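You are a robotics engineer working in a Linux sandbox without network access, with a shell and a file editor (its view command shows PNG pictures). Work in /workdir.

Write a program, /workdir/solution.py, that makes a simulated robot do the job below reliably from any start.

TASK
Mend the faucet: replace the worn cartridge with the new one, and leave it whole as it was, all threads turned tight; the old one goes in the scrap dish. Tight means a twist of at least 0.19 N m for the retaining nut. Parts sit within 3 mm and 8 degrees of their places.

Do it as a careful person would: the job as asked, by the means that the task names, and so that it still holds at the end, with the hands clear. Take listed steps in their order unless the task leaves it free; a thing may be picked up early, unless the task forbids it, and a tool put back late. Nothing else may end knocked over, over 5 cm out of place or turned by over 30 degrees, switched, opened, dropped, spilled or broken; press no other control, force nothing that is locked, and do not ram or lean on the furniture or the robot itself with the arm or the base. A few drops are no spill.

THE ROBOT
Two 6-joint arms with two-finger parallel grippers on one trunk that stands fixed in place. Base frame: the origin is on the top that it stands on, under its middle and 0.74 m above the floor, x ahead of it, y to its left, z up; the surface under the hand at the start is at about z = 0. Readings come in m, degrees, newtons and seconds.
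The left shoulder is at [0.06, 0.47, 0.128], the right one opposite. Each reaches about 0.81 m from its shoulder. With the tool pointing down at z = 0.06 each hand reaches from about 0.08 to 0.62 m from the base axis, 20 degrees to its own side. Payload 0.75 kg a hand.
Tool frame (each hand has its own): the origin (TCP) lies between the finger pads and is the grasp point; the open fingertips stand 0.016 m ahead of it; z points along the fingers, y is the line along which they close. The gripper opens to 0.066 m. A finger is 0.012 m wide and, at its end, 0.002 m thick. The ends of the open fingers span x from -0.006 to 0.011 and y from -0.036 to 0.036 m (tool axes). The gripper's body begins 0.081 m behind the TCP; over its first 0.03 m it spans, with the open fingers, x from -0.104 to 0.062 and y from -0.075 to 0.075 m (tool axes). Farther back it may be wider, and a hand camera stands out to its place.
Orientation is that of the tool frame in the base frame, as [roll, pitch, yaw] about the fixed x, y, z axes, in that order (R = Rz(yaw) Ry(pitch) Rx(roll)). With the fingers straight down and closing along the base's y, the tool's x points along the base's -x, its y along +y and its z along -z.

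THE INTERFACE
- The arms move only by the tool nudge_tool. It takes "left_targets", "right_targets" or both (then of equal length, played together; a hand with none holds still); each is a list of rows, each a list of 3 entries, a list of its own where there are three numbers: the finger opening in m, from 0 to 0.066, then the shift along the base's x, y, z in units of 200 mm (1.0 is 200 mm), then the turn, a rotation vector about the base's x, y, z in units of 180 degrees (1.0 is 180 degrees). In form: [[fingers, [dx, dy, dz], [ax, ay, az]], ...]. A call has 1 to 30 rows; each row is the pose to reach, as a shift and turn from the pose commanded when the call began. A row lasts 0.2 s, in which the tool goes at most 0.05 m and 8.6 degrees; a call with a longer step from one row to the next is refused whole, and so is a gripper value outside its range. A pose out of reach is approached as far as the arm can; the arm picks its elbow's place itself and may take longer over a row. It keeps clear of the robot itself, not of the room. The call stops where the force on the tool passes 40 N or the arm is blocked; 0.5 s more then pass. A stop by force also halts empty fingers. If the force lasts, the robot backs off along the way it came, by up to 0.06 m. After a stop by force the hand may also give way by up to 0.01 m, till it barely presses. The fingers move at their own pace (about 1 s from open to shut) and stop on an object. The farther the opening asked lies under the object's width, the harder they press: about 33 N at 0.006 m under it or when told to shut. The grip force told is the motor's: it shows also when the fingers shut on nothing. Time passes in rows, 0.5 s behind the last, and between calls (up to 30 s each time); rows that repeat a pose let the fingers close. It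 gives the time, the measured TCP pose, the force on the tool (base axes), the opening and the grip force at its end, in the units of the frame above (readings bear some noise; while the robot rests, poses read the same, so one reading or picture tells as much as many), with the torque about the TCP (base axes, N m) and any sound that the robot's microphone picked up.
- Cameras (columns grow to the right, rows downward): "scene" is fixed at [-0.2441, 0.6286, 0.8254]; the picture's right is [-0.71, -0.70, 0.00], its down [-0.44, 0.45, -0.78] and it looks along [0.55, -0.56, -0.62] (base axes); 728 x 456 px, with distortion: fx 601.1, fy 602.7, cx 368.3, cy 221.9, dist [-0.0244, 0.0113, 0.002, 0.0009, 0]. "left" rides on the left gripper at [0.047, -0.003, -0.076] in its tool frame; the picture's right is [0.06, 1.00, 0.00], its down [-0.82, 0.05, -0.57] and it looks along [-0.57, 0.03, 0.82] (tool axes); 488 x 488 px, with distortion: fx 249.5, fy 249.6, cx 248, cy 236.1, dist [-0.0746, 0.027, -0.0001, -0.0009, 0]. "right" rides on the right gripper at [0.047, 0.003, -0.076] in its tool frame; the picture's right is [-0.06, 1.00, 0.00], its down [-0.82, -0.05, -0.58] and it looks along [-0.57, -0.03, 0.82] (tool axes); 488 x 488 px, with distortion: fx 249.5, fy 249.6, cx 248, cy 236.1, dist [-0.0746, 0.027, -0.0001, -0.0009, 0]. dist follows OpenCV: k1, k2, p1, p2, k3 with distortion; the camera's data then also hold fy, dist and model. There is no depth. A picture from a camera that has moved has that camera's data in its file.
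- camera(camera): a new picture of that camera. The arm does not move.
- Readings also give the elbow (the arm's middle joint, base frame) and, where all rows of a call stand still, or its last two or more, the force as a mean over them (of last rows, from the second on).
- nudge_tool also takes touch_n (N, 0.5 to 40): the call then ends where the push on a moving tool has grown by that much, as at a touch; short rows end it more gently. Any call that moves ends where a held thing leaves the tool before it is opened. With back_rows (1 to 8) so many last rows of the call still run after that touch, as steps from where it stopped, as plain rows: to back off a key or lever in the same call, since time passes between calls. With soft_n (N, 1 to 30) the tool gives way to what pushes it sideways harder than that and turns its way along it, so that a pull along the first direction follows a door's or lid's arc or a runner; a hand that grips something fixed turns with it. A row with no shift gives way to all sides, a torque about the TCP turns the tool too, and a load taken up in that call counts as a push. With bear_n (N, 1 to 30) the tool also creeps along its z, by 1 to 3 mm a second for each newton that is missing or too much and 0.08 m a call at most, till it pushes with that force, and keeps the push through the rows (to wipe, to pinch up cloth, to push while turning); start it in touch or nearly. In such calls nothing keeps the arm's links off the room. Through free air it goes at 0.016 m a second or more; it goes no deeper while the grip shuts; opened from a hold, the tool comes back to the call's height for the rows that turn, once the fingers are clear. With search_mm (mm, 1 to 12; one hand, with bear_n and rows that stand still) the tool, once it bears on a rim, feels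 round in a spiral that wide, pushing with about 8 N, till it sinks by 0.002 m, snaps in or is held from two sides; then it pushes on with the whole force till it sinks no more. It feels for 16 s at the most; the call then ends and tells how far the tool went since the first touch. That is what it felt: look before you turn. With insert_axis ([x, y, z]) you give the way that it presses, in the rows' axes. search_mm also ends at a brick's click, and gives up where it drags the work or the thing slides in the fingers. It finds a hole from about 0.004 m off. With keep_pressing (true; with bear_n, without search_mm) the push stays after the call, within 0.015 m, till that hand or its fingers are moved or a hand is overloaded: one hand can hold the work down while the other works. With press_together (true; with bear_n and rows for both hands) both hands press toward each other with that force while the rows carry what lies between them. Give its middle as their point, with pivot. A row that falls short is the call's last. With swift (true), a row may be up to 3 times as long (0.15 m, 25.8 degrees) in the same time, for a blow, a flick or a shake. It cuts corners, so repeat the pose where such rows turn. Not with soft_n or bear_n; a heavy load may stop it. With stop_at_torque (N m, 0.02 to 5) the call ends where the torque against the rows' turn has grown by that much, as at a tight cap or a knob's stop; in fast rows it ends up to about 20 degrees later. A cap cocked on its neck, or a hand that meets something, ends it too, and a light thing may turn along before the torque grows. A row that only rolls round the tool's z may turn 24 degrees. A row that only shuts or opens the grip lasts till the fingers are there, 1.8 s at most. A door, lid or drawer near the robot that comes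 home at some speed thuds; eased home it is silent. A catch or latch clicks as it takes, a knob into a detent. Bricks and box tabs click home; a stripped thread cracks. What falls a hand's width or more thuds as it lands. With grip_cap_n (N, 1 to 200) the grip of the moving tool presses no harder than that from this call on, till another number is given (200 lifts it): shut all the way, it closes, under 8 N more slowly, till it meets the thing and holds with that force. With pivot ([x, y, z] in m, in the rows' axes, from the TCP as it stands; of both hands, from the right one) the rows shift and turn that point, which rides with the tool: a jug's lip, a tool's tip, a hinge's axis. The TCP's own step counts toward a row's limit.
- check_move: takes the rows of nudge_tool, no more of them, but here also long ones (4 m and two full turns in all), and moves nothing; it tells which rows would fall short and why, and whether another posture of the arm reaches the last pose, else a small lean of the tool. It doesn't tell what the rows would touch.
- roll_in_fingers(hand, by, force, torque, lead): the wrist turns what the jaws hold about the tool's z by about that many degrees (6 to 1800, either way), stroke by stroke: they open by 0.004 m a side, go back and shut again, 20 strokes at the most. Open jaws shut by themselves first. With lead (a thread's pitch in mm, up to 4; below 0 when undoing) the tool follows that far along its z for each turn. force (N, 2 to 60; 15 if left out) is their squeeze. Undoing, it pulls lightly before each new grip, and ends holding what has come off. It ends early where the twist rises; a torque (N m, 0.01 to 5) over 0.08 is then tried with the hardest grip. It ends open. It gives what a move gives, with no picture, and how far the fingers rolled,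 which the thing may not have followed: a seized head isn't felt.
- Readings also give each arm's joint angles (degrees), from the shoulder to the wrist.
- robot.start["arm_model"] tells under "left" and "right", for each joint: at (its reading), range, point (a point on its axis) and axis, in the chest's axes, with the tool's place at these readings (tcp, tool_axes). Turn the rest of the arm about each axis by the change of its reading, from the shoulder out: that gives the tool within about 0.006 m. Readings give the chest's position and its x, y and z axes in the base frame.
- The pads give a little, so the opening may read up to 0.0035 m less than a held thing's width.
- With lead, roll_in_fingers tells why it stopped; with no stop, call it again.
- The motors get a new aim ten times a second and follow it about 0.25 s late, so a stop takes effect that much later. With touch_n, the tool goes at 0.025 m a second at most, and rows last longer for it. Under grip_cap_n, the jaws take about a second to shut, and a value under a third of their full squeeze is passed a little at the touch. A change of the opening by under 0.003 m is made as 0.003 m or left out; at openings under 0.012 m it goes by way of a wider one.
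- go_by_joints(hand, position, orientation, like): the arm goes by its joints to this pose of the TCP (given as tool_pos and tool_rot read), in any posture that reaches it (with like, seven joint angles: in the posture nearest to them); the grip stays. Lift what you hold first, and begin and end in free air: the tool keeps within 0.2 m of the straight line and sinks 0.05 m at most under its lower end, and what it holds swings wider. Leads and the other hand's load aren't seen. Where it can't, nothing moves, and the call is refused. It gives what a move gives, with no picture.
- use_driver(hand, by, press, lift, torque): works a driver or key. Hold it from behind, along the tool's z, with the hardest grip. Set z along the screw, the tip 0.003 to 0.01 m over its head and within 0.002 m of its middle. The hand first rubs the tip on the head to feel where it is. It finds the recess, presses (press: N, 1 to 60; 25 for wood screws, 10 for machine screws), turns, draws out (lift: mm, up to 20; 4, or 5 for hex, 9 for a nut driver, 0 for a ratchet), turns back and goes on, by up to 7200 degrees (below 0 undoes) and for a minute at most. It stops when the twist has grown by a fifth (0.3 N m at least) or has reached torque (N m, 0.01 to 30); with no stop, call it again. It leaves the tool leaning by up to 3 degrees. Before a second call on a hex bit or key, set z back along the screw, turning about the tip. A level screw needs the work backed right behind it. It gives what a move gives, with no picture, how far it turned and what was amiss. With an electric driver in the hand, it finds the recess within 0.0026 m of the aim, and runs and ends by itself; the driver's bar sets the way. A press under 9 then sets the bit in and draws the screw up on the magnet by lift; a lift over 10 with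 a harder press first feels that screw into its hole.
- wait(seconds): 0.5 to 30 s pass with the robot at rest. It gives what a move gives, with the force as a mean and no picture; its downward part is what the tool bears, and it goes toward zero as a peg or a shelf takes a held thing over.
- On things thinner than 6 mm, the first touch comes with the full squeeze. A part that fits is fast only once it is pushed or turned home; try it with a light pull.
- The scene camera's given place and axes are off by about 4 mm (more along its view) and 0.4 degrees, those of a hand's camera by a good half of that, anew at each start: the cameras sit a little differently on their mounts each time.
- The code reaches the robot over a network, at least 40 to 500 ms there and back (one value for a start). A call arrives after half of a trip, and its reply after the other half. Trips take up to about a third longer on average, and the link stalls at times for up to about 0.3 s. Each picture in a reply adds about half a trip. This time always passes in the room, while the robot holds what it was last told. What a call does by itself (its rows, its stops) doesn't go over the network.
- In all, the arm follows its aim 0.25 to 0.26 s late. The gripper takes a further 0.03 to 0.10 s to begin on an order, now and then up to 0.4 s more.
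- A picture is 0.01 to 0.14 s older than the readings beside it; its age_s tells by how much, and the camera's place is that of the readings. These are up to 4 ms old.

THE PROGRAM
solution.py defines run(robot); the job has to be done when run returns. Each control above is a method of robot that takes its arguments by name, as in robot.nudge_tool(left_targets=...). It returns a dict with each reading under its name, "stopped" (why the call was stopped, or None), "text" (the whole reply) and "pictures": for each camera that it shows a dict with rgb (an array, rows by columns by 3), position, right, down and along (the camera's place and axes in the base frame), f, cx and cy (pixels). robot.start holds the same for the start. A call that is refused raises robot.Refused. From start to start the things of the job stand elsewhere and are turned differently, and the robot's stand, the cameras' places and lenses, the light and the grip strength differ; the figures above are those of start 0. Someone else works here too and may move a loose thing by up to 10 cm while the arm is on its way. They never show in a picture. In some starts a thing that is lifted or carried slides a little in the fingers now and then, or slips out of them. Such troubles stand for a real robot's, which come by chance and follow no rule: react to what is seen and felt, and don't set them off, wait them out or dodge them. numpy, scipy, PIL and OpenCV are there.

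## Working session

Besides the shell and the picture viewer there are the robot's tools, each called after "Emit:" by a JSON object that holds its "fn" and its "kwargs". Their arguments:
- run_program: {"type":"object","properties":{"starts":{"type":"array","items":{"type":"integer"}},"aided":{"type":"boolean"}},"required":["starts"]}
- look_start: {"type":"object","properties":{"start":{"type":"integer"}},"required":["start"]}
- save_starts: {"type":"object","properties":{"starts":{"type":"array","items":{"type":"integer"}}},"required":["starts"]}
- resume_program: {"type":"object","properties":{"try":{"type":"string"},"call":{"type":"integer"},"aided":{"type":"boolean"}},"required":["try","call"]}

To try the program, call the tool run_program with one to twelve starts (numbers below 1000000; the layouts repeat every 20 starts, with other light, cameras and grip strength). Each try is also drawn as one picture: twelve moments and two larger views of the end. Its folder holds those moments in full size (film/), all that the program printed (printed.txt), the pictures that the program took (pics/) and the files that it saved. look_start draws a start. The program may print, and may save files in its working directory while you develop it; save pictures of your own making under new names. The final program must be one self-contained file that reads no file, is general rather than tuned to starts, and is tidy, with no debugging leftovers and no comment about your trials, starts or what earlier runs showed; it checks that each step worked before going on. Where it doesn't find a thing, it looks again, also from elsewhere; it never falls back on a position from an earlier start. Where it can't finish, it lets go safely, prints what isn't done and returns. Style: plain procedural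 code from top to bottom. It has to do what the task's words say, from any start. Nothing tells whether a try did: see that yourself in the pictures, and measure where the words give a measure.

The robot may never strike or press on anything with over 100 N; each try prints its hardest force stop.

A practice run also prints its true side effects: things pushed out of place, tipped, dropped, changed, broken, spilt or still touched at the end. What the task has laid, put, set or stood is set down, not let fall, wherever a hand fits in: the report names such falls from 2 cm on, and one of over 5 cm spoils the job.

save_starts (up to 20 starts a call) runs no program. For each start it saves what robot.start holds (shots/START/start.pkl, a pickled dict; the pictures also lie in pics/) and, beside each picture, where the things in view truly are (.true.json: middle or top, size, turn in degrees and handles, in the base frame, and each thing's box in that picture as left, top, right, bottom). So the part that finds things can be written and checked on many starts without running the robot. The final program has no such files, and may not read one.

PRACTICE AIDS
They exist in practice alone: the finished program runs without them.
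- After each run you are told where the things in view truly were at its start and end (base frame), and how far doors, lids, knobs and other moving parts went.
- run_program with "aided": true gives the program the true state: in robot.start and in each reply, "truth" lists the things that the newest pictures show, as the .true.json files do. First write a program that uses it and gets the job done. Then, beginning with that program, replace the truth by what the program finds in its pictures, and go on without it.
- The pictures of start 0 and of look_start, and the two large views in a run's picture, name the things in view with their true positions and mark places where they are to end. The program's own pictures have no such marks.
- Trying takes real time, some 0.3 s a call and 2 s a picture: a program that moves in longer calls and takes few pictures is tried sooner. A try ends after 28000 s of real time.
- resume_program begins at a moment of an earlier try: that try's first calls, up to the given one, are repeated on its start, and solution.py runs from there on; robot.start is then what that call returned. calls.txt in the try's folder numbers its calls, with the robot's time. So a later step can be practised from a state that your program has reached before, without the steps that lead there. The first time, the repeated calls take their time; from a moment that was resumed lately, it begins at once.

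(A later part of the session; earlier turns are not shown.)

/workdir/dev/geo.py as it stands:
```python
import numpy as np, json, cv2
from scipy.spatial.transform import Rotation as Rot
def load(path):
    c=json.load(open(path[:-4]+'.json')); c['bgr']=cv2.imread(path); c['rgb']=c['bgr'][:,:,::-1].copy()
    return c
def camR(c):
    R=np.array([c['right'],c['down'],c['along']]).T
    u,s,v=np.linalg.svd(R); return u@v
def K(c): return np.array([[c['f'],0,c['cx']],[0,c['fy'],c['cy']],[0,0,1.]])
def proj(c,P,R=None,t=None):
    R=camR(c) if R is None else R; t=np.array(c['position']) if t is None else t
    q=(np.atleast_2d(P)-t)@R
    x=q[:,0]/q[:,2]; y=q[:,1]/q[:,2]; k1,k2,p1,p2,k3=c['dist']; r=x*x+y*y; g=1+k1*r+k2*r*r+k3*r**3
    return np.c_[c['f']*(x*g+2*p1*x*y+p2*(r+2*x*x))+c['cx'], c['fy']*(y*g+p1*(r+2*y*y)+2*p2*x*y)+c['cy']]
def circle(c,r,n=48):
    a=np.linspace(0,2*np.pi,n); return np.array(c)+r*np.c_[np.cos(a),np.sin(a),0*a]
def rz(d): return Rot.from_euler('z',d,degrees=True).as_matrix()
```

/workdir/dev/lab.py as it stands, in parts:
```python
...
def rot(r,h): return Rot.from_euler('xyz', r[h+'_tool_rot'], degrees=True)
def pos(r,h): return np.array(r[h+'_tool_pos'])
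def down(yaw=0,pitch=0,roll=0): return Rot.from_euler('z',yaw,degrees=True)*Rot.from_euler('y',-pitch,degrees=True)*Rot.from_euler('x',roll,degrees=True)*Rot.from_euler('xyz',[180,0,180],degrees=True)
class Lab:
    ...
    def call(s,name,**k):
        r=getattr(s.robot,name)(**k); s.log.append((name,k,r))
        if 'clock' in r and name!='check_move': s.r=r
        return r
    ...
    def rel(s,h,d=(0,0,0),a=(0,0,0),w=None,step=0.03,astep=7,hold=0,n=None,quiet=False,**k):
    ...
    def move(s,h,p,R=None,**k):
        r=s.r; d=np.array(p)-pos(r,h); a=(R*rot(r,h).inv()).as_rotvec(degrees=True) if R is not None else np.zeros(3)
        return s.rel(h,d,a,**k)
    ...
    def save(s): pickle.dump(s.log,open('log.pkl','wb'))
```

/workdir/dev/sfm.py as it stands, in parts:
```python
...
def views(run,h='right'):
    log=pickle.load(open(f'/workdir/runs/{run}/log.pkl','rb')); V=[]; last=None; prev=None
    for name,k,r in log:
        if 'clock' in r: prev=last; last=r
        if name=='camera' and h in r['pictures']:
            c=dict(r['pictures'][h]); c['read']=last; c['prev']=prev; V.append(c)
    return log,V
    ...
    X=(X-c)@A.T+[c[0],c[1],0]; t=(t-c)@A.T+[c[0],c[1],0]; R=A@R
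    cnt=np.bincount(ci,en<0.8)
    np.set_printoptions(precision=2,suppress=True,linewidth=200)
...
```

```bash
cd /workdir; sed -i 's/cnt=np.bincount(ci,en<0.8)/cnt=np.bincount(ci,en<0.8,n)/; s/    for i,v in enumerate(V):\n        print(i,int/XX/' dev/sfm.py; (OMP_NUM_THREADS=1 python3 dev/sfm.py 003_start0 | head -12 > /tmp/s0; ) & OMP_NUM_THREADS=1 python3 dev/sfm.py 003_start5 > /tmp/s5; wait; head -12 /tmp/s5; ls runs/003_start0
cat > dev/fitarm.py <<'EOF'
import sys; sys.path.insert(0,'/workdir/dev')
from sfm import *
np.set_printoptions(precision=2,suppress=True,linewidth=200)
J=[0,1,3,4,5,6]
def fk(m,q,chest):
    R=np.eye(3); t=np.zeros(3); ax=[];pt=[]
    for k,j in enumerate(J):
        a=np.array(m['axis'][j]); a/=np.linalg.norm(a); p=np.array(m['point'][j])
        ax.append(R@a); pt.append(R@p+t+chest)
        Q=Rot.from_rotvec(a*np.radians(q[k]-m['at'][j])).as_matrix()
        t=t+R@(p-Q@p); R=R@Q
    return R,t+chest-R@chest*0,np.array(ax),np.array(pt)
if __name__=='__main__':
  run=sys.argv[1]; h=sys.argv[2] if len(sys.argv)>2 else 'right'
  log,V=views(run,h); S=pickle.load(open(f'/workdir/runs/{run}/sfm_{h}.pkl','rb'))
  m=log[0][2]['arm_model'][h]; chest=np.array(log[0][2]['chest position'])
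  ok=[i for i in range(len(V)) if S['cnt'][i]>60]
  D=[]
  for i in ok:
    v=V[i]; q=np.array(v['read'][h+'_joint angles'])[J]; qp=np.array(v['prev'][h+'_joint angles'])[J]
    R,t,ax,pt=fk(m,q,chest); tcp=R@np.array(m['tcp'])+t
    com=[(pt[1]+pt[2])/2,(pt[2]+pt[4])/2,pt[4],(pt[5]+tcp)/2]; ms=[0.8,0.7,0.2,0.8]; first=[1,3,4,5]
    tau=np.array([sum(np.cross(c-pt[k],[0,0,-9.81*mm])@ax[k] for c,mm,f in zip(com,ms,first) if f>=k) for k in range(6)])
    D.append(dict(i=i,q=q,sg=np.sign(q-qp),ax=ax,pt=pt,tau=tau,R0=camR(v),t0=np.array(v['position']),R=S['R'][i],t=S['t'][i],fkerr=tcp-v['read'][h+'_tool_pos']))
  print('fk err',np.abs([d['fkerr'] for d in D]).max(0)*1000)
  def res(x,use):
    out=[]
    G=Rot.from_rotvec(x[:3]*use[0]).as_matrix()
    for d in D:
        dq=x[7:13]+use[1]*x[19:25]*d['tau']+use[2]*x[25:31]*d['sg']
        R=d['R0']@Rot.from_rotvec(x[13:16]).as_matrix(); t=d['t0']+d['R0']@x[16:19]
        for k in range(5,-1,-1):
            Q=Rot.from_rotvec(d['ax'][k]*dq[k]).as_matrix(); R=Q@R; t=d['pt'][k]+Q@(t-d['pt'][k])
        Rs=G@d['R']; ts=G@(d['t']-[0.25,-0.2,0])*(1+x[6])+x[3:6]+[0.25,-0.2,0]
        out.append(np.r_[Rot.from_matrix(Rs@R.T).as_rotvec(degrees=True)/0.1,(ts-t)/0.0005])
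    return np.r_[np.ravel(out),x[7:13]/0.05,x[13:16]/0.005,x[16:19]/0.003,x[19:25]/0.02,x[25:31]/0.02,x[:3]/0.05]
  for use in [(1,0,0),(1,1,0),(1,1,1)]:
    s=least_squares(res,np.zeros(31),args=(use,),loss='soft_l1',f_scale=2); x=s.x
    e=s.fun[:6*len(D)].reshape(-1,6)*[0.1,0.1,0.1,0.5,0.5,0.5]
    print(use,'rms',e.std(0),'\n gauge',np.degrees(x[:3]),x[3:6]*1000,x[6]*100,'\n off',np.degrees(x[7:13]),'mount',np.degrees(x[13:16]),x[16:19]*1000,'\n sag',np.degrees(x[19:25]),'back',np.degrees(x[25:31]))
  print('tau',np.array([d['tau'] for d in D]).mean(0),np.array([d['tau'] for d in D]).std(0))
  if len(sys.argv)>3:
    for d,r in zip(D,e): print(d['i'],d['q'],r,d['tau'])
EOF
python3 dev/fitarm.py 003_start5
```

```text
[678, 1090, 1152, 960, 997, 1002, 1189, 1140, 1155, 1135, 1273, 1029, 883, 817, 848, 954, 830, 721, 924, 790, 939, 947, 945, 1195, 914, 1003, 1129, 1135, 932, 1045, 1042, 459, 432, 363, 696, 492, 616, 593, 424, 632, 741, 455, 465, 350, 591, 927, 730, 716, 872, 176, 291, 555, 567, 849, 475, 279]
1838 13064 [170 187 183 320 405 349 248 253 390 272 248 263 255 285 313 316 216 199
 359 265 397 411 397 251 324 250 269 263 365 401 302  94 107 112 129 138
 236 240 143 235 217 134 137  40 203 232 266 229 203   0  46 245 253 261
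  34   4]
median err 0.28682368843842987 0.8494335578689528
plane 200 690 [ 0.22400753 -0.07064037 -0.01416102] [-0.02809943  0.03976993  0.99881368]
0 135 [ 41.6 -19.  101.5  -0.2  97.7  41.3] drot [ 3.38  1.98 -0.27] dt [  7.81 -11.72   8.26]
1 146 [ 66.   13.2  69.6  -3.3 100.  -56.4] drot [ 2.71  3.35 -0.27] dt [  8.97 -14.24   5.96]
2 148 [ 66.4  13.3  69.2  -3.4 100.  -56.9] drot [ 2.73  3.32 -0.27] dt [  8.45 -14.21   6.  ]
3 253 [ 66.2  14.7  66.4  -0.8 108.6  10.8] drot [ 2.59  3.06 -0.14] dt [  7.46 -14.7    9.13]
4 333 [58.7 -5.3 89.6  6.4 92.6 29.9] drot [ 2.78  2.96 -0.34] dt [  7.14 -13.67  10.59]
calls.txt
film
film.png
log.pkl
pics
printed.txt
sfm_right.pkl
solution.py
fk err [0.59 0.49 0.52]
(1, 0, 0) rms [0.04 0.05 0.04 0.28 0.18 0.29] 
 gauge [-0.29 -0.67 -0.05] [-11.95  13.39   3.19] -0.8791610063548039 
 off [ 0.05 -0.66 -0.53  3.39  0.2   0.79] mount [-0.18 -0.09 -0.03] [ 0.01 -0.33 -1.58] 
 sag [0. 0. 0. 0. 0. 0.] back [0. 0. 0. 0. 0. 0.]
(1, 1, 0) rms [0.04 0.04 0.04 0.28 0.19 0.28] 
 gauge [-0.31 -0.68 -0.08] [-11.99  13.19   3.37] -0.8757560697174143 
 off [ 0.06 -0.75 -0.34  3.37  0.21  0.83] mount [-0.18 -0.09 -0.03] [ 0.01 -0.26 -1.69] 
 sag [-0.    0.01 -0.05 -0.08 -0.04 -0.  ] back [0. 0. 0. 0. 0. 0.]
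(1, 1, 1) rms [0.04 0.04 0.04 0.26 0.19 0.28] 
 gauge [-0.32 -0.68 -0.07] [-12.01  13.1    3.39] -0.8801857368597144 
 off [ 0.06 -0.77 -0.34  3.36  0.22  0.83] mount [-0.18 -0.09 -0.03] [-0.01 -0.25 -1.69] 
 sag [-0.    0.01 -0.04 -0.12 -0.05 -0.  ] back [ 0.01 -0.01 -0.01 -0.01 -0.01  0.01]
tau [ 0.    4.68  3.86  0.   -0.04 -0.  ] [0.   1.4  0.16 0.12 0.12 0.  ]
```

```bash
cd /workdir; python3 dev/fitarm.py 003_start0
```

```text
fk err [0.65 0.76 0.55]
(1, 0, 0) rms [0.04 0.07 0.04 0.33 0.27 0.33] 
 gauge [ 0.01 -0.13  0.56] [ 20.38 -10.74   1.98] 0.9924805053762334 
 off [-0.57  0.18 -0.54 -3.37 -0.14 -3.22] mount [ 0.08 -0.17 -0.15] [-2.1   1.    0.33] 
 sag [0. 0. 0. 0. 0. 0.] back [0. 0. 0. 0. 0. 0.]
(1, 1, 0) rms [0.04 0.07 0.04 0.33 0.27 0.33] 
 gauge [ 0.   -0.13  0.55] [ 20.31 -10.85   2.12] 0.9956269705688574 
 off [-0.56  0.13 -0.24 -3.38 -0.13 -3.2 ] mount [ 0.08 -0.17 -0.15] [-2.09  1.05  0.25] 
 sag [ 0.    0.01 -0.07 -0.03 -0.   -0.  ] back [0. 0. 0. 0. 0. 0.]
(1, 1, 1) rms [0.04 0.07 0.04 0.33 0.27 0.32] 
 gauge [-0.   -0.13  0.56] [ 20.27 -10.8    1.94] 1.0080847455267457 
 off [-0.56  0.15 -0.26 -3.38 -0.14 -3.2 ] mount [ 0.08 -0.17 -0.15] [-2.08  1.02  0.29] 
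 sag [ 0.    0.   -0.07 -0.04 -0.02 -0.  ] back [-0.    0.01  0.01 -0.   -0.    0.01]
tau [ 0.    5.15  3.86 -0.   -0.04 -0.  ] [0.   1.6  0.14 0.11 0.11 0.  ]
```

```bash
cd /workdir; cat > dev/track.py <<'EOF'
import sys; sys.path.insert(0,'/workdir/dev')
from fitarm import *
run=sys.argv[1]; h='right'
log,V=views(run,h); st=log[0][2]; m=st['arm_model'][h]; chest=np.array(st['chest position'])
A0=np.array(m['tool_axes']).T; u,s,v=np.linalg.svd(A0); A0=u@v
def pose(q):
    R,t,ax,pt=fk(m,q,chest); p=R@np.array(m['tcp'])+t
    return R@A0,p,np.vstack([np.cross(ax,p-pt).T,ax.T])
def ik(R,p,q):
    for _ in range(30):
        R1,p1,Jc=pose(q); q=q+np.degrees(np.linalg.solve(Jc,np.r_[p-p1,Rot.from_matrix(R@R1.T).as_rotvec()]))
    return q
pc=np.array(st[h+'_tool_pos']); Rc=Rot.from_euler('xyz',st[h+'_tool_rot'],degrees=True).as_matrix(); qp=np.array(st[h+'_joint angles'])[J]
print(pose(qp)[:2],pc,Rc)
E=[];T=[];Q=[]
for name,k,r in log[1:]:
    if name!='nudge_tool': continue
    row=k[h+'_targets'][-1]; pc=pc+np.array(row[1])*0.2; Rc=Rot.from_rotvec(np.array(row[2])*np.pi).as_matrix()@Rc
    q=np.array(r[h+'_joint angles'])[J]
    qq=ik(Rot.from_euler('xyz',r[h+'_tool_rot'],degrees=True).as_matrix(),np.array(r[h+'_tool_pos']),q)
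    qc=ik(Rc,pc,q); tau=pose(q)[2].T@np.r_[r[h+'_ft_force'],r[h+'_moment']]
    print(np.round(q-qp,1),'err',qc-qq,'tau',tau); qp=q; E.append(qc-qq); T.append(tau)
E=np.array(E);T=np.array(T)
for k in range(6):
    c=np.polyfit(E[:,k],T[:,k],1); print(k,c,np.std(T[:,k]-np.polyval(c,E[:,k])))
EOF
python3 dev/track.py 003_start0 | tail -42;  python3 dev/track.py 003_start5 | tail -16
```

```text
[  7.2  17.3 -25.2  -1.3  13.1  12.3] err [-0.02  0.33 -1.08  0.09  0.23  0.46] tau [-0.54  1.13  3.36 -0.14  2.33 -0.12]
[ 0.6  0.2 -0.6 -1.2  1.3  0.8] err [ 0.09 -0.03 -0.48  0.21  0.14  0.45] tau [-0.5   1.05  3.49 -0.1   2.41 -0.16]
[ -8.5   3.   -3.8  10.9   0.6 -59.2] err [ 0.06  0.07 -0.88 -0.59  0.23 -0.78] tau [0.77 2.11 3.93 0.03 2.34 0.13]
[  6.3  -4.   10.4 -13.9  -0.8  38.3] err [ 0.14 -1.09  0.1  -0.13  0.39  0.4 ] tau [ 0.35 -0.15 -3.46  0.01 -2.9  -0.15]
[  2.9  -4.4   4.    1.9 -10.5 -33. ] err [ 0.49 -1.32  0.55 -0.62 -0.34 -0.26] tau [-0.16 -0.36 -3.14 -0.19 -2.35  0.09]
[ -6.7   3.   -5.    0.4  12.9 -19.2] err [ 0.15 -0.14 -0.15 -0.88 -0.24 -0.41] tau [-0.07  1.07  3.38  0.16  2.1   0.1 ]
[ 0.   1.1 -2.2 -0.2  2.9  2.5] err [ 0.43 -0.03 -0.41 -0.8  -0.01  0.42] tau [-0.19  1.18  3.41  0.11  2.03 -0.12]
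[  0.1  -2.    4.4  10.  -12.2  75.6] err [ 0.09 -1.08  0.11  0.47  0.09  0.07] tau [-0.13 -0.42 -3.39  0.04 -2.55 -0.11]
[10.7  1.1 -5.  -9.3  1.6  1. ] err [-0.07  0.1  -0.6  -0.09 -0.03  0.  ] tau [ 0.17  1.31  3.67  0.23  2.45 -0.11]
[ -3.3 -14.5  25.3  -2.4 -19.  -20.3] err [-0.46 -0.88  0.28  0.18 -0.2  -0.7 ] tau [ 0.35 -0.71 -3.19  0.18 -1.95  0.15]
[-27.5 -21.   14.8   4.4  15.6  29.8] err [-0.94 -0.27  0.54  0.7   0.01 -0.21] tau [ 0.11 -0.36 -2.5  -0.07 -1.36 -0.12]
[ -2.6  16.1  17.6  -9.7 -26.9 -86.4] err [ 0.3   0.89  0.14 -1.2  -0.62  0.48] tau [-0.   -1.01 -1.22  0.04 -0.13  0.13]
[ 0.   2.6 -1.1 -0.7  0.5  1.5] err [ 0.11  0.79 -0.91 -1.04 -0.2   1.32] tau [-0.18  0.58  2.69  0.2   1.3  -0.1 ]
[-10.6  -9.6   2.9   3.9   0.   44.1] err [-0.37 -0.13 -0.01  0.08 -0.2   0.58] tau [ 0.38  0.01 -2.08 -0.16 -1.46 -0.17]
[ 13.7  -9.6   9.8  14.6  -0.2 -35.6] err [ 0.85  0.19  0.14 -0.29 -0.44  0.15] tau [-0.54 -0.2  -2.24 -0.23 -1.39  0.07]
[ -0.3  14.9 -10.9 -16.1  -3.1   3.4] err [ 0.23  0.76 -0.85 -1.06 -0.38  1.17] tau [ 0.01  0.47  2.8   0.26  1.62 -0.08]
[ -7.3   0.2 -12.    1.4   5.8  20.2] err [ 0.15  0.61 -1.21 -0.53  0.2   1.32] tau [ 0.11  1.05  2.7   0.09  1.17 -0.14]
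[ 0.1  0.  -0.2 -0.8 -0.1  1.7] err [ 0.54  0.55 -0.22 -0.53 -0.1   0.82] tau [-0.18 -0.62 -0.11 -0.12  0.38 -0.1 ]
[ 0.9 -8.2 10.1  3.1 12.8 25.4] err [-0.05  0.05  0.23  0.28  0.1   0.42] tau [ 0.02 -0.17 -2.55 -0.34 -1.57 -0.12]
[ -0.3 -17.1  16.8   8.6 -13.8 -15.3] err [-1.22 -7.24  6.01  5.71 -4.62 -8.22] tau [ 0.04  0.68  1.69 -0.23  0.35 -0.13]
[  7.1  25.9 -29.2 -14.7  10.6 -48.4] err [-1.15 -2.35  2.88  6.56 -1.55 -8.17] tau [-0.8   0.48  2.63  0.04  1.37  0.16]
[ -5.1 -15.5  20.    8.4  -1.   66.1] err [ 0.18 -8.07  7.57  3.23 -6.59 -5.06] tau [ 0.39 -0.26 -2.53  0.04 -1.23 -0.13]
[ 2.   0.9  0.  -0.6  1.2  3.5] err [ 1.22 -7.25  6.62  2.81 -6.38 -4.67] tau [-0.32  0.37  2.17 -0.18  0.88 -0.07]
[-12.5  13.3  -7.4   5.3  -3.8  12.1] err [ 1.   -7.24  8.15  1.58 -8.91 -4.18] tau [ 0.27  0.73  2.87 -0.05  1.42 -0.11]
[  7.   -6.2  -4.3   5.9  10.7 -22.7] err [ 0.34 -7.95  7.36  4.01 -7.21 -6.22] tau [-0.13  1.2   1.42 -0.21 -0.13  0.12]
[ 10.8 -15.5   9.5  -9.5  -1.1 -24.5] err [  5.2  -13.24   8.34   2.49  -2.49 -15.74] tau [ 0.01  0.3   0.37 -0.16  0.07 -0.11]
[-10.3  11.1  -6.5   8.    1.   12.3] err [  2.41 -13.22  10.69   1.7   -5.44 -18.02] tau [ 0.4   0.54  2.42 -0.01  0.87 -0.11]
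[ 1.9  0.9 -0.2  0.4  0.6  2.5] err [  3.88 -12.82  10.43   1.36  -5.59 -17.05] tau [-0.05  0.38  2.51 -0.43  1.07 -0.11]
[-17.5  -5.    5.1   4.1 -13.7 -60.7] err [ -6.03 -11.44  10.47   7.19  -0.51 -28.59] tau [-0.17 -0.28 -2.55  0.17 -1.37  0.08]
[ 12.3   4.9  14.8 -17.3 -27.4  97.3] err [  7.92 -12.08  12.64  -7.97  -5.4   -7.81] tau [-0.44 -0.67 -0.85 -0.34 -0.01 -0.07]
[ -3.7  16.1 -33.7   7.1  36.6  -7.3] err [  3.1  -12.46  13.37  -1.91  -8.17 -17.87] tau [0.16 0.53 2.48 0.13 1.35 0.14]
[  5.2 -13.4  19.1   8.2 -15.4 -36.5] err [  2.63 -13.95  12.77   2.04  -6.85 -19.84] tau [-0.67 -0.08 -2.45 -0.17 -1.47  0.09]
[ 0.   0.   0.1  0.1 -0.3 -2.8] err [  1.61 -13.52  12.81   2.43  -7.01 -20.53] tau [-0.03 -0.1  -1.47  0.31 -0.75  0.15]
[ 14.8 -14.    2.1 -13.4   9.2  -2.1] err [  9.28 -14.41   9.18  -0.31  -1.42 -14.38] tau [ 0.15  0.12 -0.18 -0.09 -0.1  -0.16]
[ 10.    2.6  16.3  -4.5  -8.4 -24.8] err [  9.08 -13.05   8.46   4.64   0.31 -17.62] tau [-0.17 -0.65 -1.23 -0.08 -0.04  0.11]
[-5.7 12.  -6.1 15.7 -2.6 85.4] err [ 13.95 -10.67   8.63  -3.99  -3.44  -7.36] tau [ 0.24  0.52  2.51 -0.23  1.36 -0.14]
0 [ 0.01 -0.1 ] 0.3174983419536499
1 [0.03 0.44] 0.6847445891371874
2 [-0.05  0.49] 2.7121213895650356
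3 [ 0.   -0.04] 0.1642577179673039
4 [-0.01  0.14] 1.727700196365856
5 [-0.   -0.03] 0.112277958523445
[-16.8  19.2  -9.6  11.4   0.8  18.8] err [-0.04  0.69 -0.74 -0.08 -0.19  0.81] tau [ 0.36  0.22  2.02  0.    0.94 -0.06]
[ 1.8  1.  -0.4  0.5  0.5  2.8] err [ 0.63  0.81 -0.74 -0.1  -0.09  0.67] tau [-0.31  0.35  1.66 -0.57  0.61 -0.11]
[-17.   -5.3   4.7   4.1 -13.5 -58.7] err [ 0.18 -0.51  0.53 -0.43 -1.11 -0.21] tau [ 0.05 -0.3  -2.18  0.34 -1.06  0.11]
[ 12.1   5.   14.9 -17.5 -27.9  96.9] err [ 0.28  0.92 -0.25 -0.12 -0.33  0.42] tau [-0.36 -0.61 -0.69 -0.29  0.01 -0.07]
[ -3.9  16.  -34.1   7.7  37.1  -7.8] err [-0.47  0.73 -1.45  0.33  0.9  -0.48] tau [0.53 0.69 2.42 0.29 1.18 0.1 ]
[  5.1 -13.2  19.    7.8 -14.9 -36.1] err [ 0.56 -0.35  0.12 -0.14 -0.34 -0.09] tau [-0.57 -0.15 -2.51 -0.03 -1.48  0.14]
[ 0.  -0.1  0.2  0.1 -0.4 -2.9] err [ 0.02  0.04  0.05 -0.24 -0.47  0.04] tau [ 0.15 -0.32 -1.51  0.25 -0.7   0.09]
[ 17.3 -15.5   2.7 -14.5   9.5  -1.2] err [ 0.61  0.16  0.04 -0.72  0.06  0.34] tau [-0.17 -0.26 -2.1  -0.36 -1.22 -0.07]
[  7.6   4.3  15.9  -3.2  -8.6 -26.8] err [ 1.37  0.81  0.57 -1.16 -0.92  1.1 ] tau [-0.19 -0.42 -0.76 -0.05  0.02  0.14]
[-5.6 12.2 -6.3 15.4 -3.  86.4] err [-0.53  0.7  -0.64  0.5  -0.49  0.27] tau [ 0.36  0.55  1.64 -0.01  0.74 -0.1 ]
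0 [-0.36  0.03] 0.2590948737660743
1 [0.18 0.23] 0.46641610631318664
2 [-3.15 -0.7 ] 1.2276788713503508
3 [-0.03 -0.01] 0.19513914752470926
4 [0.96 0.12] 1.304978453584661
5 [-0.14  0.03] 0.08639629475512421
```

```bash
cd /workdir; cat > solution.py <<'EOF'
import sys; sys.path.insert(0,'/workdir/dev')
from lab import *
np.set_printoptions(precision=2,suppress=True,linewidth=200)
def run(robot):
    L=Lab(robot); h='right'
    def err(p,R): return np.r_[(p-pos(L.r,h))*1000,(R*rot(L.r,h).inv()).as_rotvec(degrees=True)]
    def rep(tag,p,R): print(tag,err(p,R),np.array(L.r[h+'_joint angles'])[[0,1,3,4,5,6]],L.r[h+'_ft_force'],L.r[h+'_moment'],L.r['clock'])
    for p,R in [([0.21,-0.16,0.26],down(60)),([0.21,-0.16,0.21],down(60)),([0.3,-0.25,0.1],down(30))]:
        p=np.array(p); L.move(h,p,R,quiet=True); rep('move',p,R)
        L.call('wait',seconds=1); rep('wait',p,R)
        L.call('wait',seconds=3); rep('wait',p,R)
        for i in range(6):
            L.move(h,p,R,quiet=True); rep('corr',p,R)
    p=np.array([0.25,-0.2,0.2]); R=down(60)
    for i in range(4): L.move(h,p,R,quiet=True)
    for ax in range(3):
        for s in [1]*8+[-1]*12:
            L.rel(h,np.eye(3)[ax]*0.001*s,quiet=True); rep('step %d %d'%(ax,s),p,R)
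    for i in range(4): L.move(h,p,R,quiet=True)
    for s in [-1]*8+[1]*8:
        L.rel(h,[0,0,0.005*s],quiet=True); rep('z5 %d'%s,p,R)
    L.save()
EOF
```

```text
(no output)
```

Emit:
{"fn": "run_program", "kwargs": {"starts": [0]}}

```text
start 0: the program ran to its end; ended at 148 s after 111 calls; force stops 0; side effects: none; picture: runs/004_start0/film.png
truly, at the start (base frame, m): faucet body middle [0.183, -0.034, 0.065], turned -61.0 degrees; new cartridge middle [0.241, 0.24, 0.042], turned -70.0 degrees; chrome shroud middle [0.207, -0.078, 0.143], turned -61.0 degrees; faucet handle middle [0.193, -0.053, 0.189], turned -61.0 degrees; scrap dish top [0.297, -0.31, 0.004], turned -111.0 degrees; scrap dish middle [0.297, -0.31, 0.014], turned -111.0 degrees
truly, at the end (base frame, m): faucet body middle [0.183, -0.034, 0.065], turned -61.0 degrees; new cartridge middle [0.241, 0.24, 0.042], turned -70.0 degrees; chrome shroud middle [0.207, -0.078, 0.143], turned -61.0 degrees; faucet handle middle [0.193, -0.053, 0.189], turned -61.0 degrees; scrap dish top [0.297, -0.31, 0.004], turned -111.0 degrees; scrap dish middle [0.297, -0.31, 0.014], turned -111.0 degrees; faucet leaflet middle [0.505, -0.005, 0.133], turned -93.0 degrees
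3   0.4  -6.4  -1.08  0.73 -0.2 ] [ 55.4  -6.7 101.9   0.   83.6  -4.8] [3.6, 5.9, 2.2] [-0.09, 0.05, -0.02] 120.2
step 2 -1 [ 4.3   0.3  -4.9  -1.08  0.73 -0.2 ] [ 55.4  -6.7 102.1   0.   83.3  -4.8] [3.7, 4.8, 3.3] [-0.07, 0.04, -0.03] 121.4
step 2 -1 [ 4.3   0.3  -4.   -1.08  0.73 -0.2 ] [ 55.4  -6.7 102.3   0.   83.1  -4.8] [2.0, 4.7, 3.7] [-0.08, 0.06, -0.01] 122.6
step 2 -1 [ 4.4   0.5  -3.   -1.16  0.78 -0.2 ] [ 55.4  -6.7 102.5   0.   82.9  -4.8] [3.0, 4.4, 2.6] [-0.08, 0.07, -0.06] 123.9
z5 -1 [-3.1  -2.4   1.   -0.59  0.57  0.1 ] [ 54.7  -5.  101.4  -0.1  82.9  -5.2] [1.8, 2.0, 3.8] [-0.04, 0.09, -0.01] 129.8
z5 -1 [-3.1  -2.6   4.8  -0.68  0.62  0.1 ] [ 54.7  -5.  102.1  -0.1  82.   -5.2] [1.8, 0.7, 3.6] [-0.05, 0.1, -0.02] 131.0
z5 -1 [-3.1  -2.7  10.   -0.68  0.62  0.1 ] [ 54.7  -4.9 103.   -0.1  81.   -5.2] [0.8, 0.1, 4.1] [-0.07, 0.09, -0.01] 132.2
z5 -1 [-2.7  -2.1  14.9  -0.68  0.62  0.1 ] [ 54.7  -4.8 103.9  -0.1  80.1  -5.2] [0.5, 0.2, 3.5] [-0.07, 0.09, -0.02] 133.5
z5 -1 [-2.9  -2.7  20.1  -0.68  0.62  0.1 ] [ 54.8  -4.6 104.6  -0.1  79.1  -5.2] [0.2, 1.0, 4.7] [-0.04, 0.12, 0.01] 134.7
z5 -1 [-2.5  -1.7  25.4  -0.68  0.62  0.1 ] [ 54.8  -4.5 105.6  -0.1  78.1  -5.2] [1.3, 1.2, 4.1] [-0.07, 0.14, 0.04] 135.9
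z5 -1 [-2.7  -2.2  30.2  -0.68  0.62  0.1 ] [ 54.8  -4.3 106.3  -0.1  77.1  -5.2] [0.2, 0.7, 4.0] [-0.03, 0.06, 0.03] 137.1
z5 -1 [-3.   -2.3  34.9  -0.68  0.62  0.1 ] [ 54.8  -4.1 106.9  -0.1  76.3  -5.2] [0.2, 0.8, 4.1] [-0.04, 0.11, 0.0] 138.3
z5 1 [-1.7  -0.8  35.1  -0.21  0.24  0.1 ] [ 54.8  -4.  106.9  -0.1  76.8  -5.2] [-0.5, 0.5, 0.1] [0.08, 0.0, -0.04] 139.5
z5 1 [-0.7   0.9  33.8   0.4  -0.11  0.1 ] [ 54.7  -4.  106.6  -0.1  77.8  -5.2] [-2.7, -3.3, -3.3] [0.1, -0.02, -0.01] 140.7
z5 1 [-0.6   1.1  29.6   0.66 -0.26  0.1 ] [ 54.7  -4.  105.9  -0.1  78.9  -5.2] [-0.8, -0.3, -4.1] [0.11, -0.01, -0.01] 141.9
z5 1 [-1.1   0.6  24.8   0.66 -0.26  0.1 ] [ 54.7  -4.1 104.9  -0.1  79.8  -5.2] [-1.0, -1.5, -4.4] [0.11, -0.01, -0.01] 143.1
z5 1 [-1.1   0.3  20.8   0.69 -0.4   0.1 ] [ 54.7  -4.1 104.1  -0.1  80.8  -5.2] [-0.6, 0.5, -5.1] [0.13, 0.0, -0.04] 144.3
z5 1 [-1.2   0.5  15.9   0.78 -0.45  0.1 ] [ 54.7  -4.2 103.4  -0.1  81.8  -5.2] [-0.4, 0.4, -4.5] [0.09, -0.07, -0.05] 145.6
z5 1 [-1.6  -0.3  10.6   0.69 -0.4   0.1 ] [ 54.7  -4.2 102.4  -0.1  82.7  -5.2] [-0.1, -0.4, -4.6] [0.09, 0.01, -0.04] 146.8
z5 1 [-1.6   0.    6.    0.78 -0.45  0.1 ] [ 54.7  -4.3 101.6  -0.1  83.6  -5.2] [-0.2, 0.1, -5.0] [0.09, -0.03, 0.04] 148.0
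```

```bash
cd /workdir; cat runs/004_start0/printed.txt
```

```text
move [-0.1   4.3   1.4   0.12 -0.19  0.8 ] [63.8 -3.2 88.   0.1 95.5  4.5] [-3.3, -7.0, -5.0] [-0.15, 0.02, -0.14] 3.0
wait [-0.7   3.1   1.6   0.04 -0.14  0.8 ] [63.8 -3.1 87.8  0.1 95.4  4.5] [-2.0, -6.3, -4.0] [-0.06, 0.01, -0.04] 4.9
wait [-0.7   2.7   1.2  -0.05 -0.09  0.7 ] [63.8 -3.  87.7  0.1 95.4  4.5] [-2.1, -5.7, -3.8] [-0.06, 0.02, -0.09] 8.9
corr [ 0.3  -0.1   0.2   0.31 -0.06 -0.1 ] [64.3 -2.4 86.9 -0.1 95.9  4.1] [-2.8, -7.4, -5.3] [0.09, 0.02, -0.09] 10.1
corr [ 0.   -0.8  -0.1   0.19  0.12 -0.2 ] [64.3 -2.4 86.8 -0.2 95.7  4.1] [-1.1, -2.7, -1.0] [-0.08, 0.1, -0.1] 11.3
corr [ 0.2  -2.9   0.1  -0.45  0.03 -0.2 ] [64.3 -2.4 86.8  0.2 95.3  4.1] [0.8, 3.0, 0.9] [-0.05, -0.08, -0.03] 12.5
corr [ 0.6  -1.9   0.5  -0.14 -0.04 -0.2 ] [64.3 -2.4 86.9  0.1 95.5  4.1] [2.4, 6.1, 3.5] [0.12, -0.02, -0.03] 13.8
corr [ 0.2  -0.5   0.7   0.17 -0.1  -0.2 ] [64.2 -2.4 86.9  0.  95.7  4. ] [2.8, 8.0, 3.6] [0.06, -0.08, -0.1] 15.0
corr [-0.3   0.5   0.7   0.35 -0.2  -0.1 ] [64.1 -2.4 86.9  0.  95.9  3.9] [2.4, 7.6, 3.4] [0.08, -0.13, 0.01] 16.2
move [ 0.3   2.   -2.2   0.17 -0.1  -0.  ] [64.1 -3.  96.6  0.  86.6  4.1] [4.4, 8.1, 2.7] [-0.06, 0.04, 0.1] 17.5
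wait [ 0.5   2.3  -1.2   0.17 -0.1   0.1 ] [64.1 -3.  96.8  0.  86.4  4.1] [3.4, 7.0, 3.1] [-0.11, 0.05, 0.1] 19.6
wait [ 0.6   2.7  -1.    0.17 -0.1   0.1 ] [64.1 -3.1 96.9  0.  86.4  4.1] [3.1, 6.5, 2.6] [-0.06, 0.06, 0.09] 23.5
corr [-0.9   0.4  -1.   -0.38  0.34  0.1 ] [64.1 -3.1 96.9 -0.1 85.7  4.1] [2.3, 4.7, 1.6] [-0.06, 0.13, 0.11] 24.7
corr [ 0.4   1.3  -0.8  -0.22  0.01  0.1 ] [64.1 -3.1 97.   0.1 86.   4.1] [-1.1, -2.0, -0.1] [0.06, -0.06, -0.01] 26.0
corr [ 0.5   1.3  -0.8  -0.22  0.01  0.1 ] [64.1 -3.1 96.9  0.1 86.   4.1] [-0.3, -1.9, 0.0] [-0.13, -0.06, -0.01] 27.2
corr [-0.6   1.5   0.4   0.1   0.17  0.2 ] [64.1 -2.8 96.9 -0.2 86.   4.3] [-1.5, -6.1, -2.3] [-0.08, 0.08, 0.13] 28.3
corr [-0.6   0.6   1.9   0.27  0.07  0.2 ] [64.2 -2.6 96.9 -0.1 86.   4.3] [-3.2, -7.8, -4.2] [0.03, -0.09, -0.04] 29.5
corr [-0.7  -0.6   0.2   0.31 -0.06  0.1 ] [64.2 -2.4 96.3 -0.1 86.5  4.3] [-2.4, -8.3, -4.1] [0.06, -0.08, -0.04] 30.7
move [ 2.4  -5.1  -6.4  -0.72  0.62 -1.1 ] [ 43.4  -1.6 115.9   0.1  64.8  12.2] [0.7, 0.9, 4.7] [-0.02, 0.09, 0.13] 32.9
wait [ 2.1  -5.   -5.7  -0.72  0.62 -1.1 ] [ 43.4  -1.6 116.    0.1  64.7  12.2] [0.9, 1.2, 4.3] [-0.04, 0.05, 0.14] 34.8
wait [ 2.4  -4.9  -5.   -0.66  0.54 -1.  ] [ 43.4  -1.6 116.1   0.1  64.7  12.2] [1.5, 1.1, 2.7] [-0.06, 0.11, 0.1] 38.8
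corr [-0.1  -0.9  -0.7  -0.14  0.04 -0.2 ] [ 42.6  -1.  116.3   0.1  64.6  12.3] [-0.5, 1.2, 3.3] [0.08, 0.0, 0.11] 40.0
corr [-0.3   0.6   0.   -0.09 -0.05 -0.  ] [ 42.4  -0.9 116.4   0.1  64.6  12.3] [0.1, 1.6, 3.6] [-0.04, 0.04, 0.02] 41.2
corr [-0.2   0.8   0.2  -0.04 -0.14  0.  ] [ 42.4  -0.9 116.4   0.1  64.6  12.3] [0.1, 0.7, 3.4] [-0.01, 0.0, 0.04] 42.4
corr [-0.9   1.9   0.3   0.26  0.15  0.5 ] [ 42.4  -0.9 116.5  -0.3  64.5  13. ] [2.5, 0.2, 3.7] [-0.06, 0.13, 0.09] 43.6
corr [ 0.1   0.7   0.7   0.05 -0.09  0.5 ] [ 42.4  -0.9 116.5   0.1  64.5  12.8] [-1.8, -0.6, 1.0] [0.02, -0.13, -0.1] 44.8
corr [ 0.7   1.1   0.7   0.15 -0.26  0.2 ] [ 42.4  -0.9 116.5   0.1  64.7  12.5] [-0.5, -1.5, 1.3] [0.07, -0.08, -0.1] 46.0
step 0 1 [-0.9  -1.5  -2.7  -0.51  0.52 -0.2 ] [ 54.9  -5.4 101.2  -0.1  83.5  -5.3] [0.1, -0.6, -2.2] [0.05, -0.1, 0.02] 52.7
step 0 1 [-0.9  -1.6  -2.9  -0.56  0.44 -0.2 ] [ 54.9  -5.4 101.2  -0.1  83.6  -5.3] [-0.9, 0.2, -3.0] [0.02, -0.14, -0.05] 54.0
step 0 1 [-0.8  -1.5  -3.1  -0.56  0.44 -0.2 ] [ 54.9  -5.4 101.1  -0.1  83.6  -5.3] [-1.5, -1.8, -4.2] [0.04, -0.08, -0.07] 55.2
step 0 1 [-0.9  -1.3  -3.2  -0.56  0.44 -0.2 ] [ 54.9  -5.5 101.1  -0.1  83.7  -5.4] [-2.8, -0.8, -3.0] [0.04, -0.11, -0.11] 56.4
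step 0 1 [-1.9  -0.8  -3.2  -0.56  0.44 -0.3 ] [ 54.7  -5.4 101.1  -0.1  83.7  -5.6] [-4.1, -3.4, -4.0] [0.08, -0.14, -0.09] 57.6
step 0 1 [-2.   -0.9  -3.4  -0.64  0.48 -0.3 ] [ 54.7  -5.4 101.   -0.1  83.7  -5.6] [-3.9, -3.5, -4.1] [0.06, -0.1, -0.1] 58.8
step 0 1 [-3.2  -0.3  -4.   -0.64  0.48 -0.3 ] [ 54.5  -5.4 100.9  -0.1  83.7  -5.8] [-4.6, -4.9, -3.6] [-0.02, -0.06, -0.09] 60.1
step 0 1 [-4.5  -0.5  -5.   -0.82  0.58 -0.3 ] [ 54.3  -5.4 100.7   0.   83.7  -6. ] [-5.4, -5.4, -4.3] [0.06, -0.12, -0.08] 61.2
step 0 -1 [-4.6  -0.6  -5.2  -0.82  0.58 -0.3 ] [ 54.3  -5.4 100.7   0.   83.7  -6. ] [-4.2, -5.2, -2.9] [0.0, -0.07, -0.08] 62.4
step 0 -1 [-4.7  -0.7  -5.3  -0.82  0.58 -0.3 ] [ 54.3  -5.4 100.7   0.   83.7  -6. ] [-2.0, -3.6, -3.6] [-0.02, -0.07, 0.02] 63.6
step 0 -1 [-4.8  -0.8  -5.4  -0.9   0.63 -0.3 ] [ 54.3  -5.4 100.7   0.   83.7  -6. ] [-0.7, -1.3, -2.4] [0.04, -0.07, 0.05] 64.8
step 0 -1 [-4.8  -0.9  -5.5  -0.85  0.72 -0.3 ] [ 54.3  -5.4 100.6   0.   83.7  -6. ] [2.0, 0.7, 1.6] [-0.12, 0.04, 0.12] 66.2
step 0 -1 [-4.   -1.1  -5.3  -0.9   0.64 -0.2 ] [ 54.4  -5.4 100.7   0.   83.7  -5.8] [3.9, 2.9, 3.2] [-0.13, 0.03, 0.12] 67.3
step 0 -1 [-3.9  -1.1  -5.3  -0.9   0.64 -0.2 ] [ 54.4  -5.4 100.7   0.   83.7  -5.8] [3.2, 3.9, 1.8] [-0.09, 0.0, 0.12] 68.5
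step 0 -1 [-3.4  -1.5  -5.   -0.9   0.64 -0.2 ] [ 54.6  -5.4 100.7   0.   83.7  -5.7] [4.0, 3.2, 2.2] [-0.12, 0.08, 0.12] 69.7
step 0 -1 [-2.4  -2.1  -5.1  -0.9   0.64 -0.2 ] [ 54.7  -5.5 100.7   0.   83.7  -5.5] [4.5, 5.0, 1.5] [0.04, -0.07, 0.12] 71.0
step 0 -1 [-1.7  -2.2  -4.9  -0.9   0.64 -0.2 ] [ 54.9  -5.5 100.8   0.   83.7  -5.3] [5.4, 4.3, 1.8] [0.06, -0.07, 0.13] 72.2
step 0 -1 [-0.3  -2.5  -4.4  -0.82  0.59 -0.2 ] [ 55.1  -5.5 100.9   0.   83.7  -5.1] [6.5, 6.2, 2.5] [0.02, 0.0, 0.15] 73.4
step 0 -1 [ 1.1  -2.6  -3.9  -0.73  0.54 -0.2 ] [ 55.3  -5.6 101.1   0.   83.7  -4.9] [6.0, 7.2, 4.3] [-0.11, 0.05, 0.12] 74.6
step 0 -1 [ 1.3  -2.5  -4.   -0.73  0.54 -0.2 ] [ 55.3  -5.7 101.2   0.   83.7  -4.9] [5.7, 6.1, 1.9] [-0.02, 0.0, 0.1] 75.8
step 1 1 [ 2.2  -2.8  -4.   -0.73  0.54 -0.2 ] [ 55.5  -5.7 101.2   0.   83.7  -4.7] [3.2, 2.3, -0.2] [0.0, -0.04, 0.1] 77.0
step 1 1 [ 2.3  -2.8  -4.1  -0.73  0.54 -0.2 ] [ 55.5  -5.7 101.2   0.   83.7  -4.7] [2.5, 2.5, -0.2] [0.05, 0.01, 0.1] 78.2
step 1 1 [ 2.9  -3.1  -4.1  -0.73  0.54 -0.2 ] [ 55.6  -5.7 101.2   0.   83.7  -4.6] [1.5, -0.1, -1.5] [0.07, -0.03, 0.12] 79.3
step 1 1 [ 3.4  -3.4  -4.2  -0.73  0.54 -0.2 ] [ 55.7  -5.7 101.2   0.   83.7  -4.5] [-0.2, -2.7, -3.0] [0.05, -0.01, 0.12] 80.5
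step 1 1 [ 4.   -3.9  -4.4  -0.73  0.54 -0.2 ] [ 55.8  -5.7 101.2   0.   83.7  -4.4] [-0.9, -3.8, -2.1] [-0.04, 0.01, 0.12] 81.8
step 1 1 [ 4.3  -4.2  -4.5  -0.82  0.59 -0.2 ] [ 55.9  -5.7 101.1   0.   83.7  -4.3] [-1.6, -5.5, -2.7] [-0.03, 0.03, 0.09] 83.0
step 1 1 [ 5.   -5.5  -4.4  -0.82  0.59 -0.2 ] [ 56.2  -5.6 101.1   0.   83.7  -4.1] [-4.0, -7.3, -3.6] [0.01, -0.02, 0.14] 84.3
step 1 1 [ 4.6  -6.9  -4.4  -0.82  0.59 -0.2 ] [ 56.2  -5.4 100.8   0.   83.7  -4.1] [-4.2, -7.6, -4.0] [0.06, 0.01, 0.12] 85.6
step 1 -1 [ 4.5  -7.   -4.6  -0.82  0.59 -0.2 ] [ 56.2  -5.4 100.7   0.   83.7  -4.1] [-1.5, -3.8, -1.9] [0.04, -0.04, 0.09] 86.8
step 1 -1 [ 4.5  -7.1  -4.7  -0.82  0.59 -0.2 ] [ 56.2  -5.4 100.7   0.   83.7  -4.1] [-0.3, -1.0, -1.0] [0.05, -0.03, 0.07] 88.0
step 1 -1 [ 4.5  -7.2  -4.8  -0.9   0.64 -0.2 ] [ 56.2  -5.4 100.7   0.   83.7  -4.1] [0.8, 2.3, 0.2] [0.04, 0.0, -0.03] 89.2
step 1 -1 [ 4.5  -7.1  -4.8  -0.9   0.64 -0.2 ] [ 56.2  -5.4 100.7   0.   83.7  -4.1] [1.4, 3.0, 0.2] [0.03, 0.02, 0.01] 90.3
step 1 -1 [ 4.5  -7.   -4.8  -0.82  0.59 -0.2 ] [ 56.2  -5.4 100.7   0.   83.7  -4.1] [4.2, 5.5, 2.7] [0.03, -0.01, -0.07] 91.5
step 1 -1 [ 4.8  -6.6  -4.2  -0.73  0.54 -0.2 ] [ 56.2  -5.4 100.9   0.   83.7  -4.1] [4.6, 6.7, 2.5] [-0.03, 0.01, -0.05] 92.7
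step 1 -1 [ 5.3  -5.6  -4.1  -0.82  0.59 -0.2 ] [ 56.2  -5.6 101.    0.   83.7  -4.1] [3.5, 7.5, 3.6] [-0.03, 0.01, -0.11] 94.0
step 1 -1 [ 5.4  -4.4  -4.7  -0.82  0.58 -0.3 ] [ 56.1  -5.8 101.2   0.   83.7  -4.2] [3.5, 7.3, 2.8] [-0.01, -0.04, -0.12] 95.1
step 1 -1 [ 5.   -3.1  -4.2  -0.73  0.53 -0.3 ] [ 55.9  -5.9 101.4   0.   83.7  -4.4] [4.7, 8.2, 2.9] [-0.11, 0.05, -0.13] 96.3
step 1 -1 [ 5.   -2.9  -4.1  -0.73  0.54 -0.2 ] [ 55.9  -6.  101.5   0.   83.7  -4.4] [4.2, 7.7, 2.6] [-0.09, 0.06, -0.11] 97.5
step 1 -1 [ 4.7  -2.   -4.6  -0.82  0.59 -0.2 ] [ 55.8  -6.2 101.6   0.   83.7  -4.5] [3.5, 8.2, 2.5] [-0.02, 0.04, -0.12] 98.7
step 1 -1 [ 5.   -0.1  -4.2  -0.73  0.54 -0.2 ] [ 55.6  -6.4 101.9   0.   83.6  -4.7] [3.6, 8.4, 3.1] [-0.09, 0.04, -0.13] 99.9
step 2 1 [ 5.    0.1  -4.2  -0.73  0.54 -0.2 ] [ 55.6  -6.4 102.    0.   83.6  -4.7] [2.6, 7.3, 1.3] [0.07, -0.03, -0.06] 101.1
step 2 1 [ 5.7   1.   -4.3  -0.47  0.39 -0.2 ] [ 55.6  -6.5 102.    0.   83.9  -4.7] [0.9, 3.0, -1.5] [0.06, -0.04, -0.08] 102.3
step 2 1 [ 5.9   1.7  -4.5  -0.3   0.29 -0.2 ] [ 55.6  -6.5 101.9   0.   84.1  -4.7] [-0.2, 1.7, -3.6] [0.08, -0.1, -0.11] 103.4
step 2 1 [ 5.7   2.   -4.8  -0.3   0.29 -0.2 ] [ 55.5  -6.5 101.9   0.   84.2  -4.8] [0.7, 2.2, -3.2] [0.1, -0.08, -0.03] 104.7
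step 2 1 [ 5.8   2.6  -4.9  -0.17  0.1  -0.2 ] [ 55.5  -6.5 101.9   0.   84.4  -4.8] [0.5, 0.4, -3.6] [0.06, -0.06, -0.06] 105.8
step 2 1 [ 5.8   2.4  -5.9  -0.21  0.24 -0.2 ] [ 55.5  -6.5 101.7   0.   84.5  -4.8] [-0.4, 0.5, -4.7] [0.11, -0.07, -0.04] 107.1
step 2 1 [ 5.8   2.3  -7.   -0.3   0.29 -0.2 ] [ 55.5  -6.5 101.5   0.   84.7  -4.8] [-1.4, -0.9, -5.0] [0.07, -0.1, -0.05] 108.2
step 2 1 [ 5.4   2.   -8.3  -0.3   0.29 -0.2 ] [ 55.5  -6.6 101.3   0.   84.9  -4.8] [-1.8, -0.2, -5.5] [0.08, -0.09, -0.06] 109.5
step 2 -1 [ 5.3   1.9  -8.6  -0.38  0.34 -0.2 ] [ 55.5  -6.6 101.3   0.   84.9  -4.8] [1.7, 1.0, -2.0] [-0.05, 0.03, -0.02] 110.7
step 2 -1 [ 5.    1.6  -8.7  -0.47  0.39 -0.2 ] [ 55.5  -6.6 101.2   0.   84.8  -4.8] [1.3, 2.7, -1.2] [-0.04, 0.08, -0.06] 112.0
step 2 -1 [ 4.9   1.2  -9.1  -0.64  0.49 -0.2 ] [ 55.5  -6.6 101.2   0.   84.6  -4.8] [1.2, 2.4, -0.2] [-0.09, 0.05, 0.0] 113.1
step 2 -1 [ 4.6   0.7  -9.1  -0.82  0.59 -0.2 ] [ 55.5  -6.6 101.2   0.   84.4  -4.8] [3.1, 4.9, 1.8] [-0.11, 0.05, -0.05] 114.3
step 2 -1 [ 4.2   0.3  -9.   -0.9   0.64 -0.2 ] [ 55.5  -6.6 101.3   0.   84.3  -4.8] [2.7, 4.2, 2.3] [-0.1, 0.11, -0.03] 115.4
step 2 -1 [ 4.3   0.4  -8.1  -0.99  0.68 -0.2 ] [ 55.5  -6.6 101.4   0.   84.1  -4.8] [3.5, 6.3, 3.2] [-0.11, 0.06, -0.04] 116.7
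step 2 -1 [ 4.2   0.2  -7.7  -0.99  0.68 -0.2 ] [ 55.4  -6.7 101.5   0.   83.9  -4.8] [3.2, 6.8, 3.5] [-0.08, 0.02, -0.06] 117.9
step 2 -1 [ 4.3   0.4  -6.6  -0.99  0.68 -0.2 ] [ 55.4  -6.7 101.8   0.   83.6  -4.8] [3.2, 5.1, 3.3] [-0.11, 0.05, -0.06] 119.0
step 2 -1 [ 4.3   0.4  -6.4  -1.08  0.73 -0.2 ] [ 55.4  -6.7 101.9   0.   83.6  -4.8] [3.6, 5.9, 2.2] [-0.09, 0.05, -0.02] 120.2
step 2 -1 [ 4.3   0.3  -4.9  -1.08  0.73 -0.2 ] [ 55.4  -6.7 102.1   0.   83.3  -4.8] [3.7, 4.8, 3.3] [-0.07, 0.04, -0.03] 121.4
step 2 -1 [ 4.3   0.3  -4.   -1.08  0.73 -0.2 ] [ 55.4  -6.7 102.3   0.   83.1  -4.8] [2.0, 4.7, 3.7] [-0.08, 0.06, -0.01] 122.6
step 2 -1 [ 4.4   0.5  -3.   -1.16  0.78 -0.2 ] [ 55.4  -6.7 102.5   0.   82.9  -4.8] [3.0, 4.4, 2.6] [-0.08, 0.07, -0.06] 123.9
z5 -1 [-3.1  -2.4   1.   -0.59  0.57  0.1 ] [ 54.7  -5.  101.4  -0.1  82.9  -5.2] [1.8, 2.0, 3.8] [-0.04, 0.09, -0.01] 129.8
z5 -1 [-3.1  -2.6   4.8  -0.68  0.62  0.1 ] [ 54.7  -5.  102.1  -0.1  82.   -5.2] [1.8, 0.7, 3.6] [-0.05, 0.1, -0.02] 131.0
z5 -1 [-3.1  -2.7  10.   -0.68  0.62  0.1 ] [ 54.7  -4.9 103.   -0.1  81.   -5.2] [0.8, 0.1, 4.1] [-0.07, 0.09, -0.01] 132.2
z5 -1 [-2.7  -2.1  14.9  -0.68  0.62  0.1 ] [ 54.7  -4.8 103.9  -0.1  80.1  -5.2] [0.5, 0.2, 3.5] [-0.07, 0.09, -0.02] 133.5
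z5 -1 [-2.9  -2.7  20.1  -0.68  0.62  0.1 ] [ 54.8  -4.6 104.6  -0.1  79.1  -5.2] [0.2, 1.0, 4.7] [-0.04, 0.12, 0.01] 134.7
z5 -1 [-2.5  -1.7  25.4  -0.68  0.62  0.1 ] [ 54.8  -4.5 105.6  -0.1  78.1  -5.2] [1.3, 1.2, 4.1] [-0.07, 0.14, 0.04] 135.9
z5 -1 [-2.7  -2.2  30.2  -0.68  0.62  0.1 ] [ 54.8  -4.3 106.3  -0.1  77.1  -5.2] [0.2, 0.7, 4.0] [-0.03, 0.06, 0.03] 137.1
z5 -1 [-3.   -2.3  34.9  -0.68  0.62  0.1 ] [ 54.8  -4.1 106.9  -0.1  76.3  -5.2] [0.2, 0.8, 4.1] [-0.04, 0.11, 0.0] 138.3
z5 1 [-1.7  -0.8  35.1  -0.21  0.24  0.1 ] [ 54.8  -4.  106.9  -0.1  76.8  -5.2] [-0.5, 0.5, 0.1] [0.08, 0.0, -0.04] 139.5
z5 1 [-0.7   0.9  33.8   0.4  -0.11  0.1 ] [ 54.7  -4.  106.6  -0.1  77.8  -5.2] [-2.7, -3.3, -3.3] [0.1, -0.02, -0.01] 140.7
z5 1 [-0.6   1.1  29.6   0.66 -0.26  0.1 ] [ 54.7  -4.  105.9  -0.1  78.9  -5.2] [-0.8, -0.3, -4.1] [0.11, -0.01, -0.01] 141.9
z5 1 [-1.1   0.6  24.8   0.66 -0.26  0.1 ] [ 54.7  -4.1 104.9  -0.1  79.8  -5.2] [-1.0, -1.5, -4.4] [0.11, -0.01, -0.01] 143.1
z5 1 [-1.1   0.3  20.8   0.69 -0.4   0.1 ] [ 54.7  -4.1 104.1  -0.1  80.8  -5.2] [-0.6, 0.5, -5.1] [0.13, 0.0, -0.04] 144.3
z5 1 [-1.2   0.5  15.9   0.78 -0.45  0.1 ] [ 54.7  -4.2 103.4  -0.1  81.8  -5.2] [-0.4, 0.4, -4.5] [0.09, -0.07, -0.05] 145.6
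z5 1 [-1.6  -0.3  10.6   0.69 -0.4   0.1 ] [ 54.7  -4.2 102.4  -0.1  82.7  -5.2] [-0.1, -0.4, -4.6] [0.09, 0.01, -0.04] 146.8
z5 1 [-1.6   0.    6.    0.78 -0.45  0.1 ] [ 54.7  -4.3 101.6  -0.1  83.6  -5.2] [-0.2, 0.1, -5.0] [0.09, -0.03, 0.04] 148.0
```

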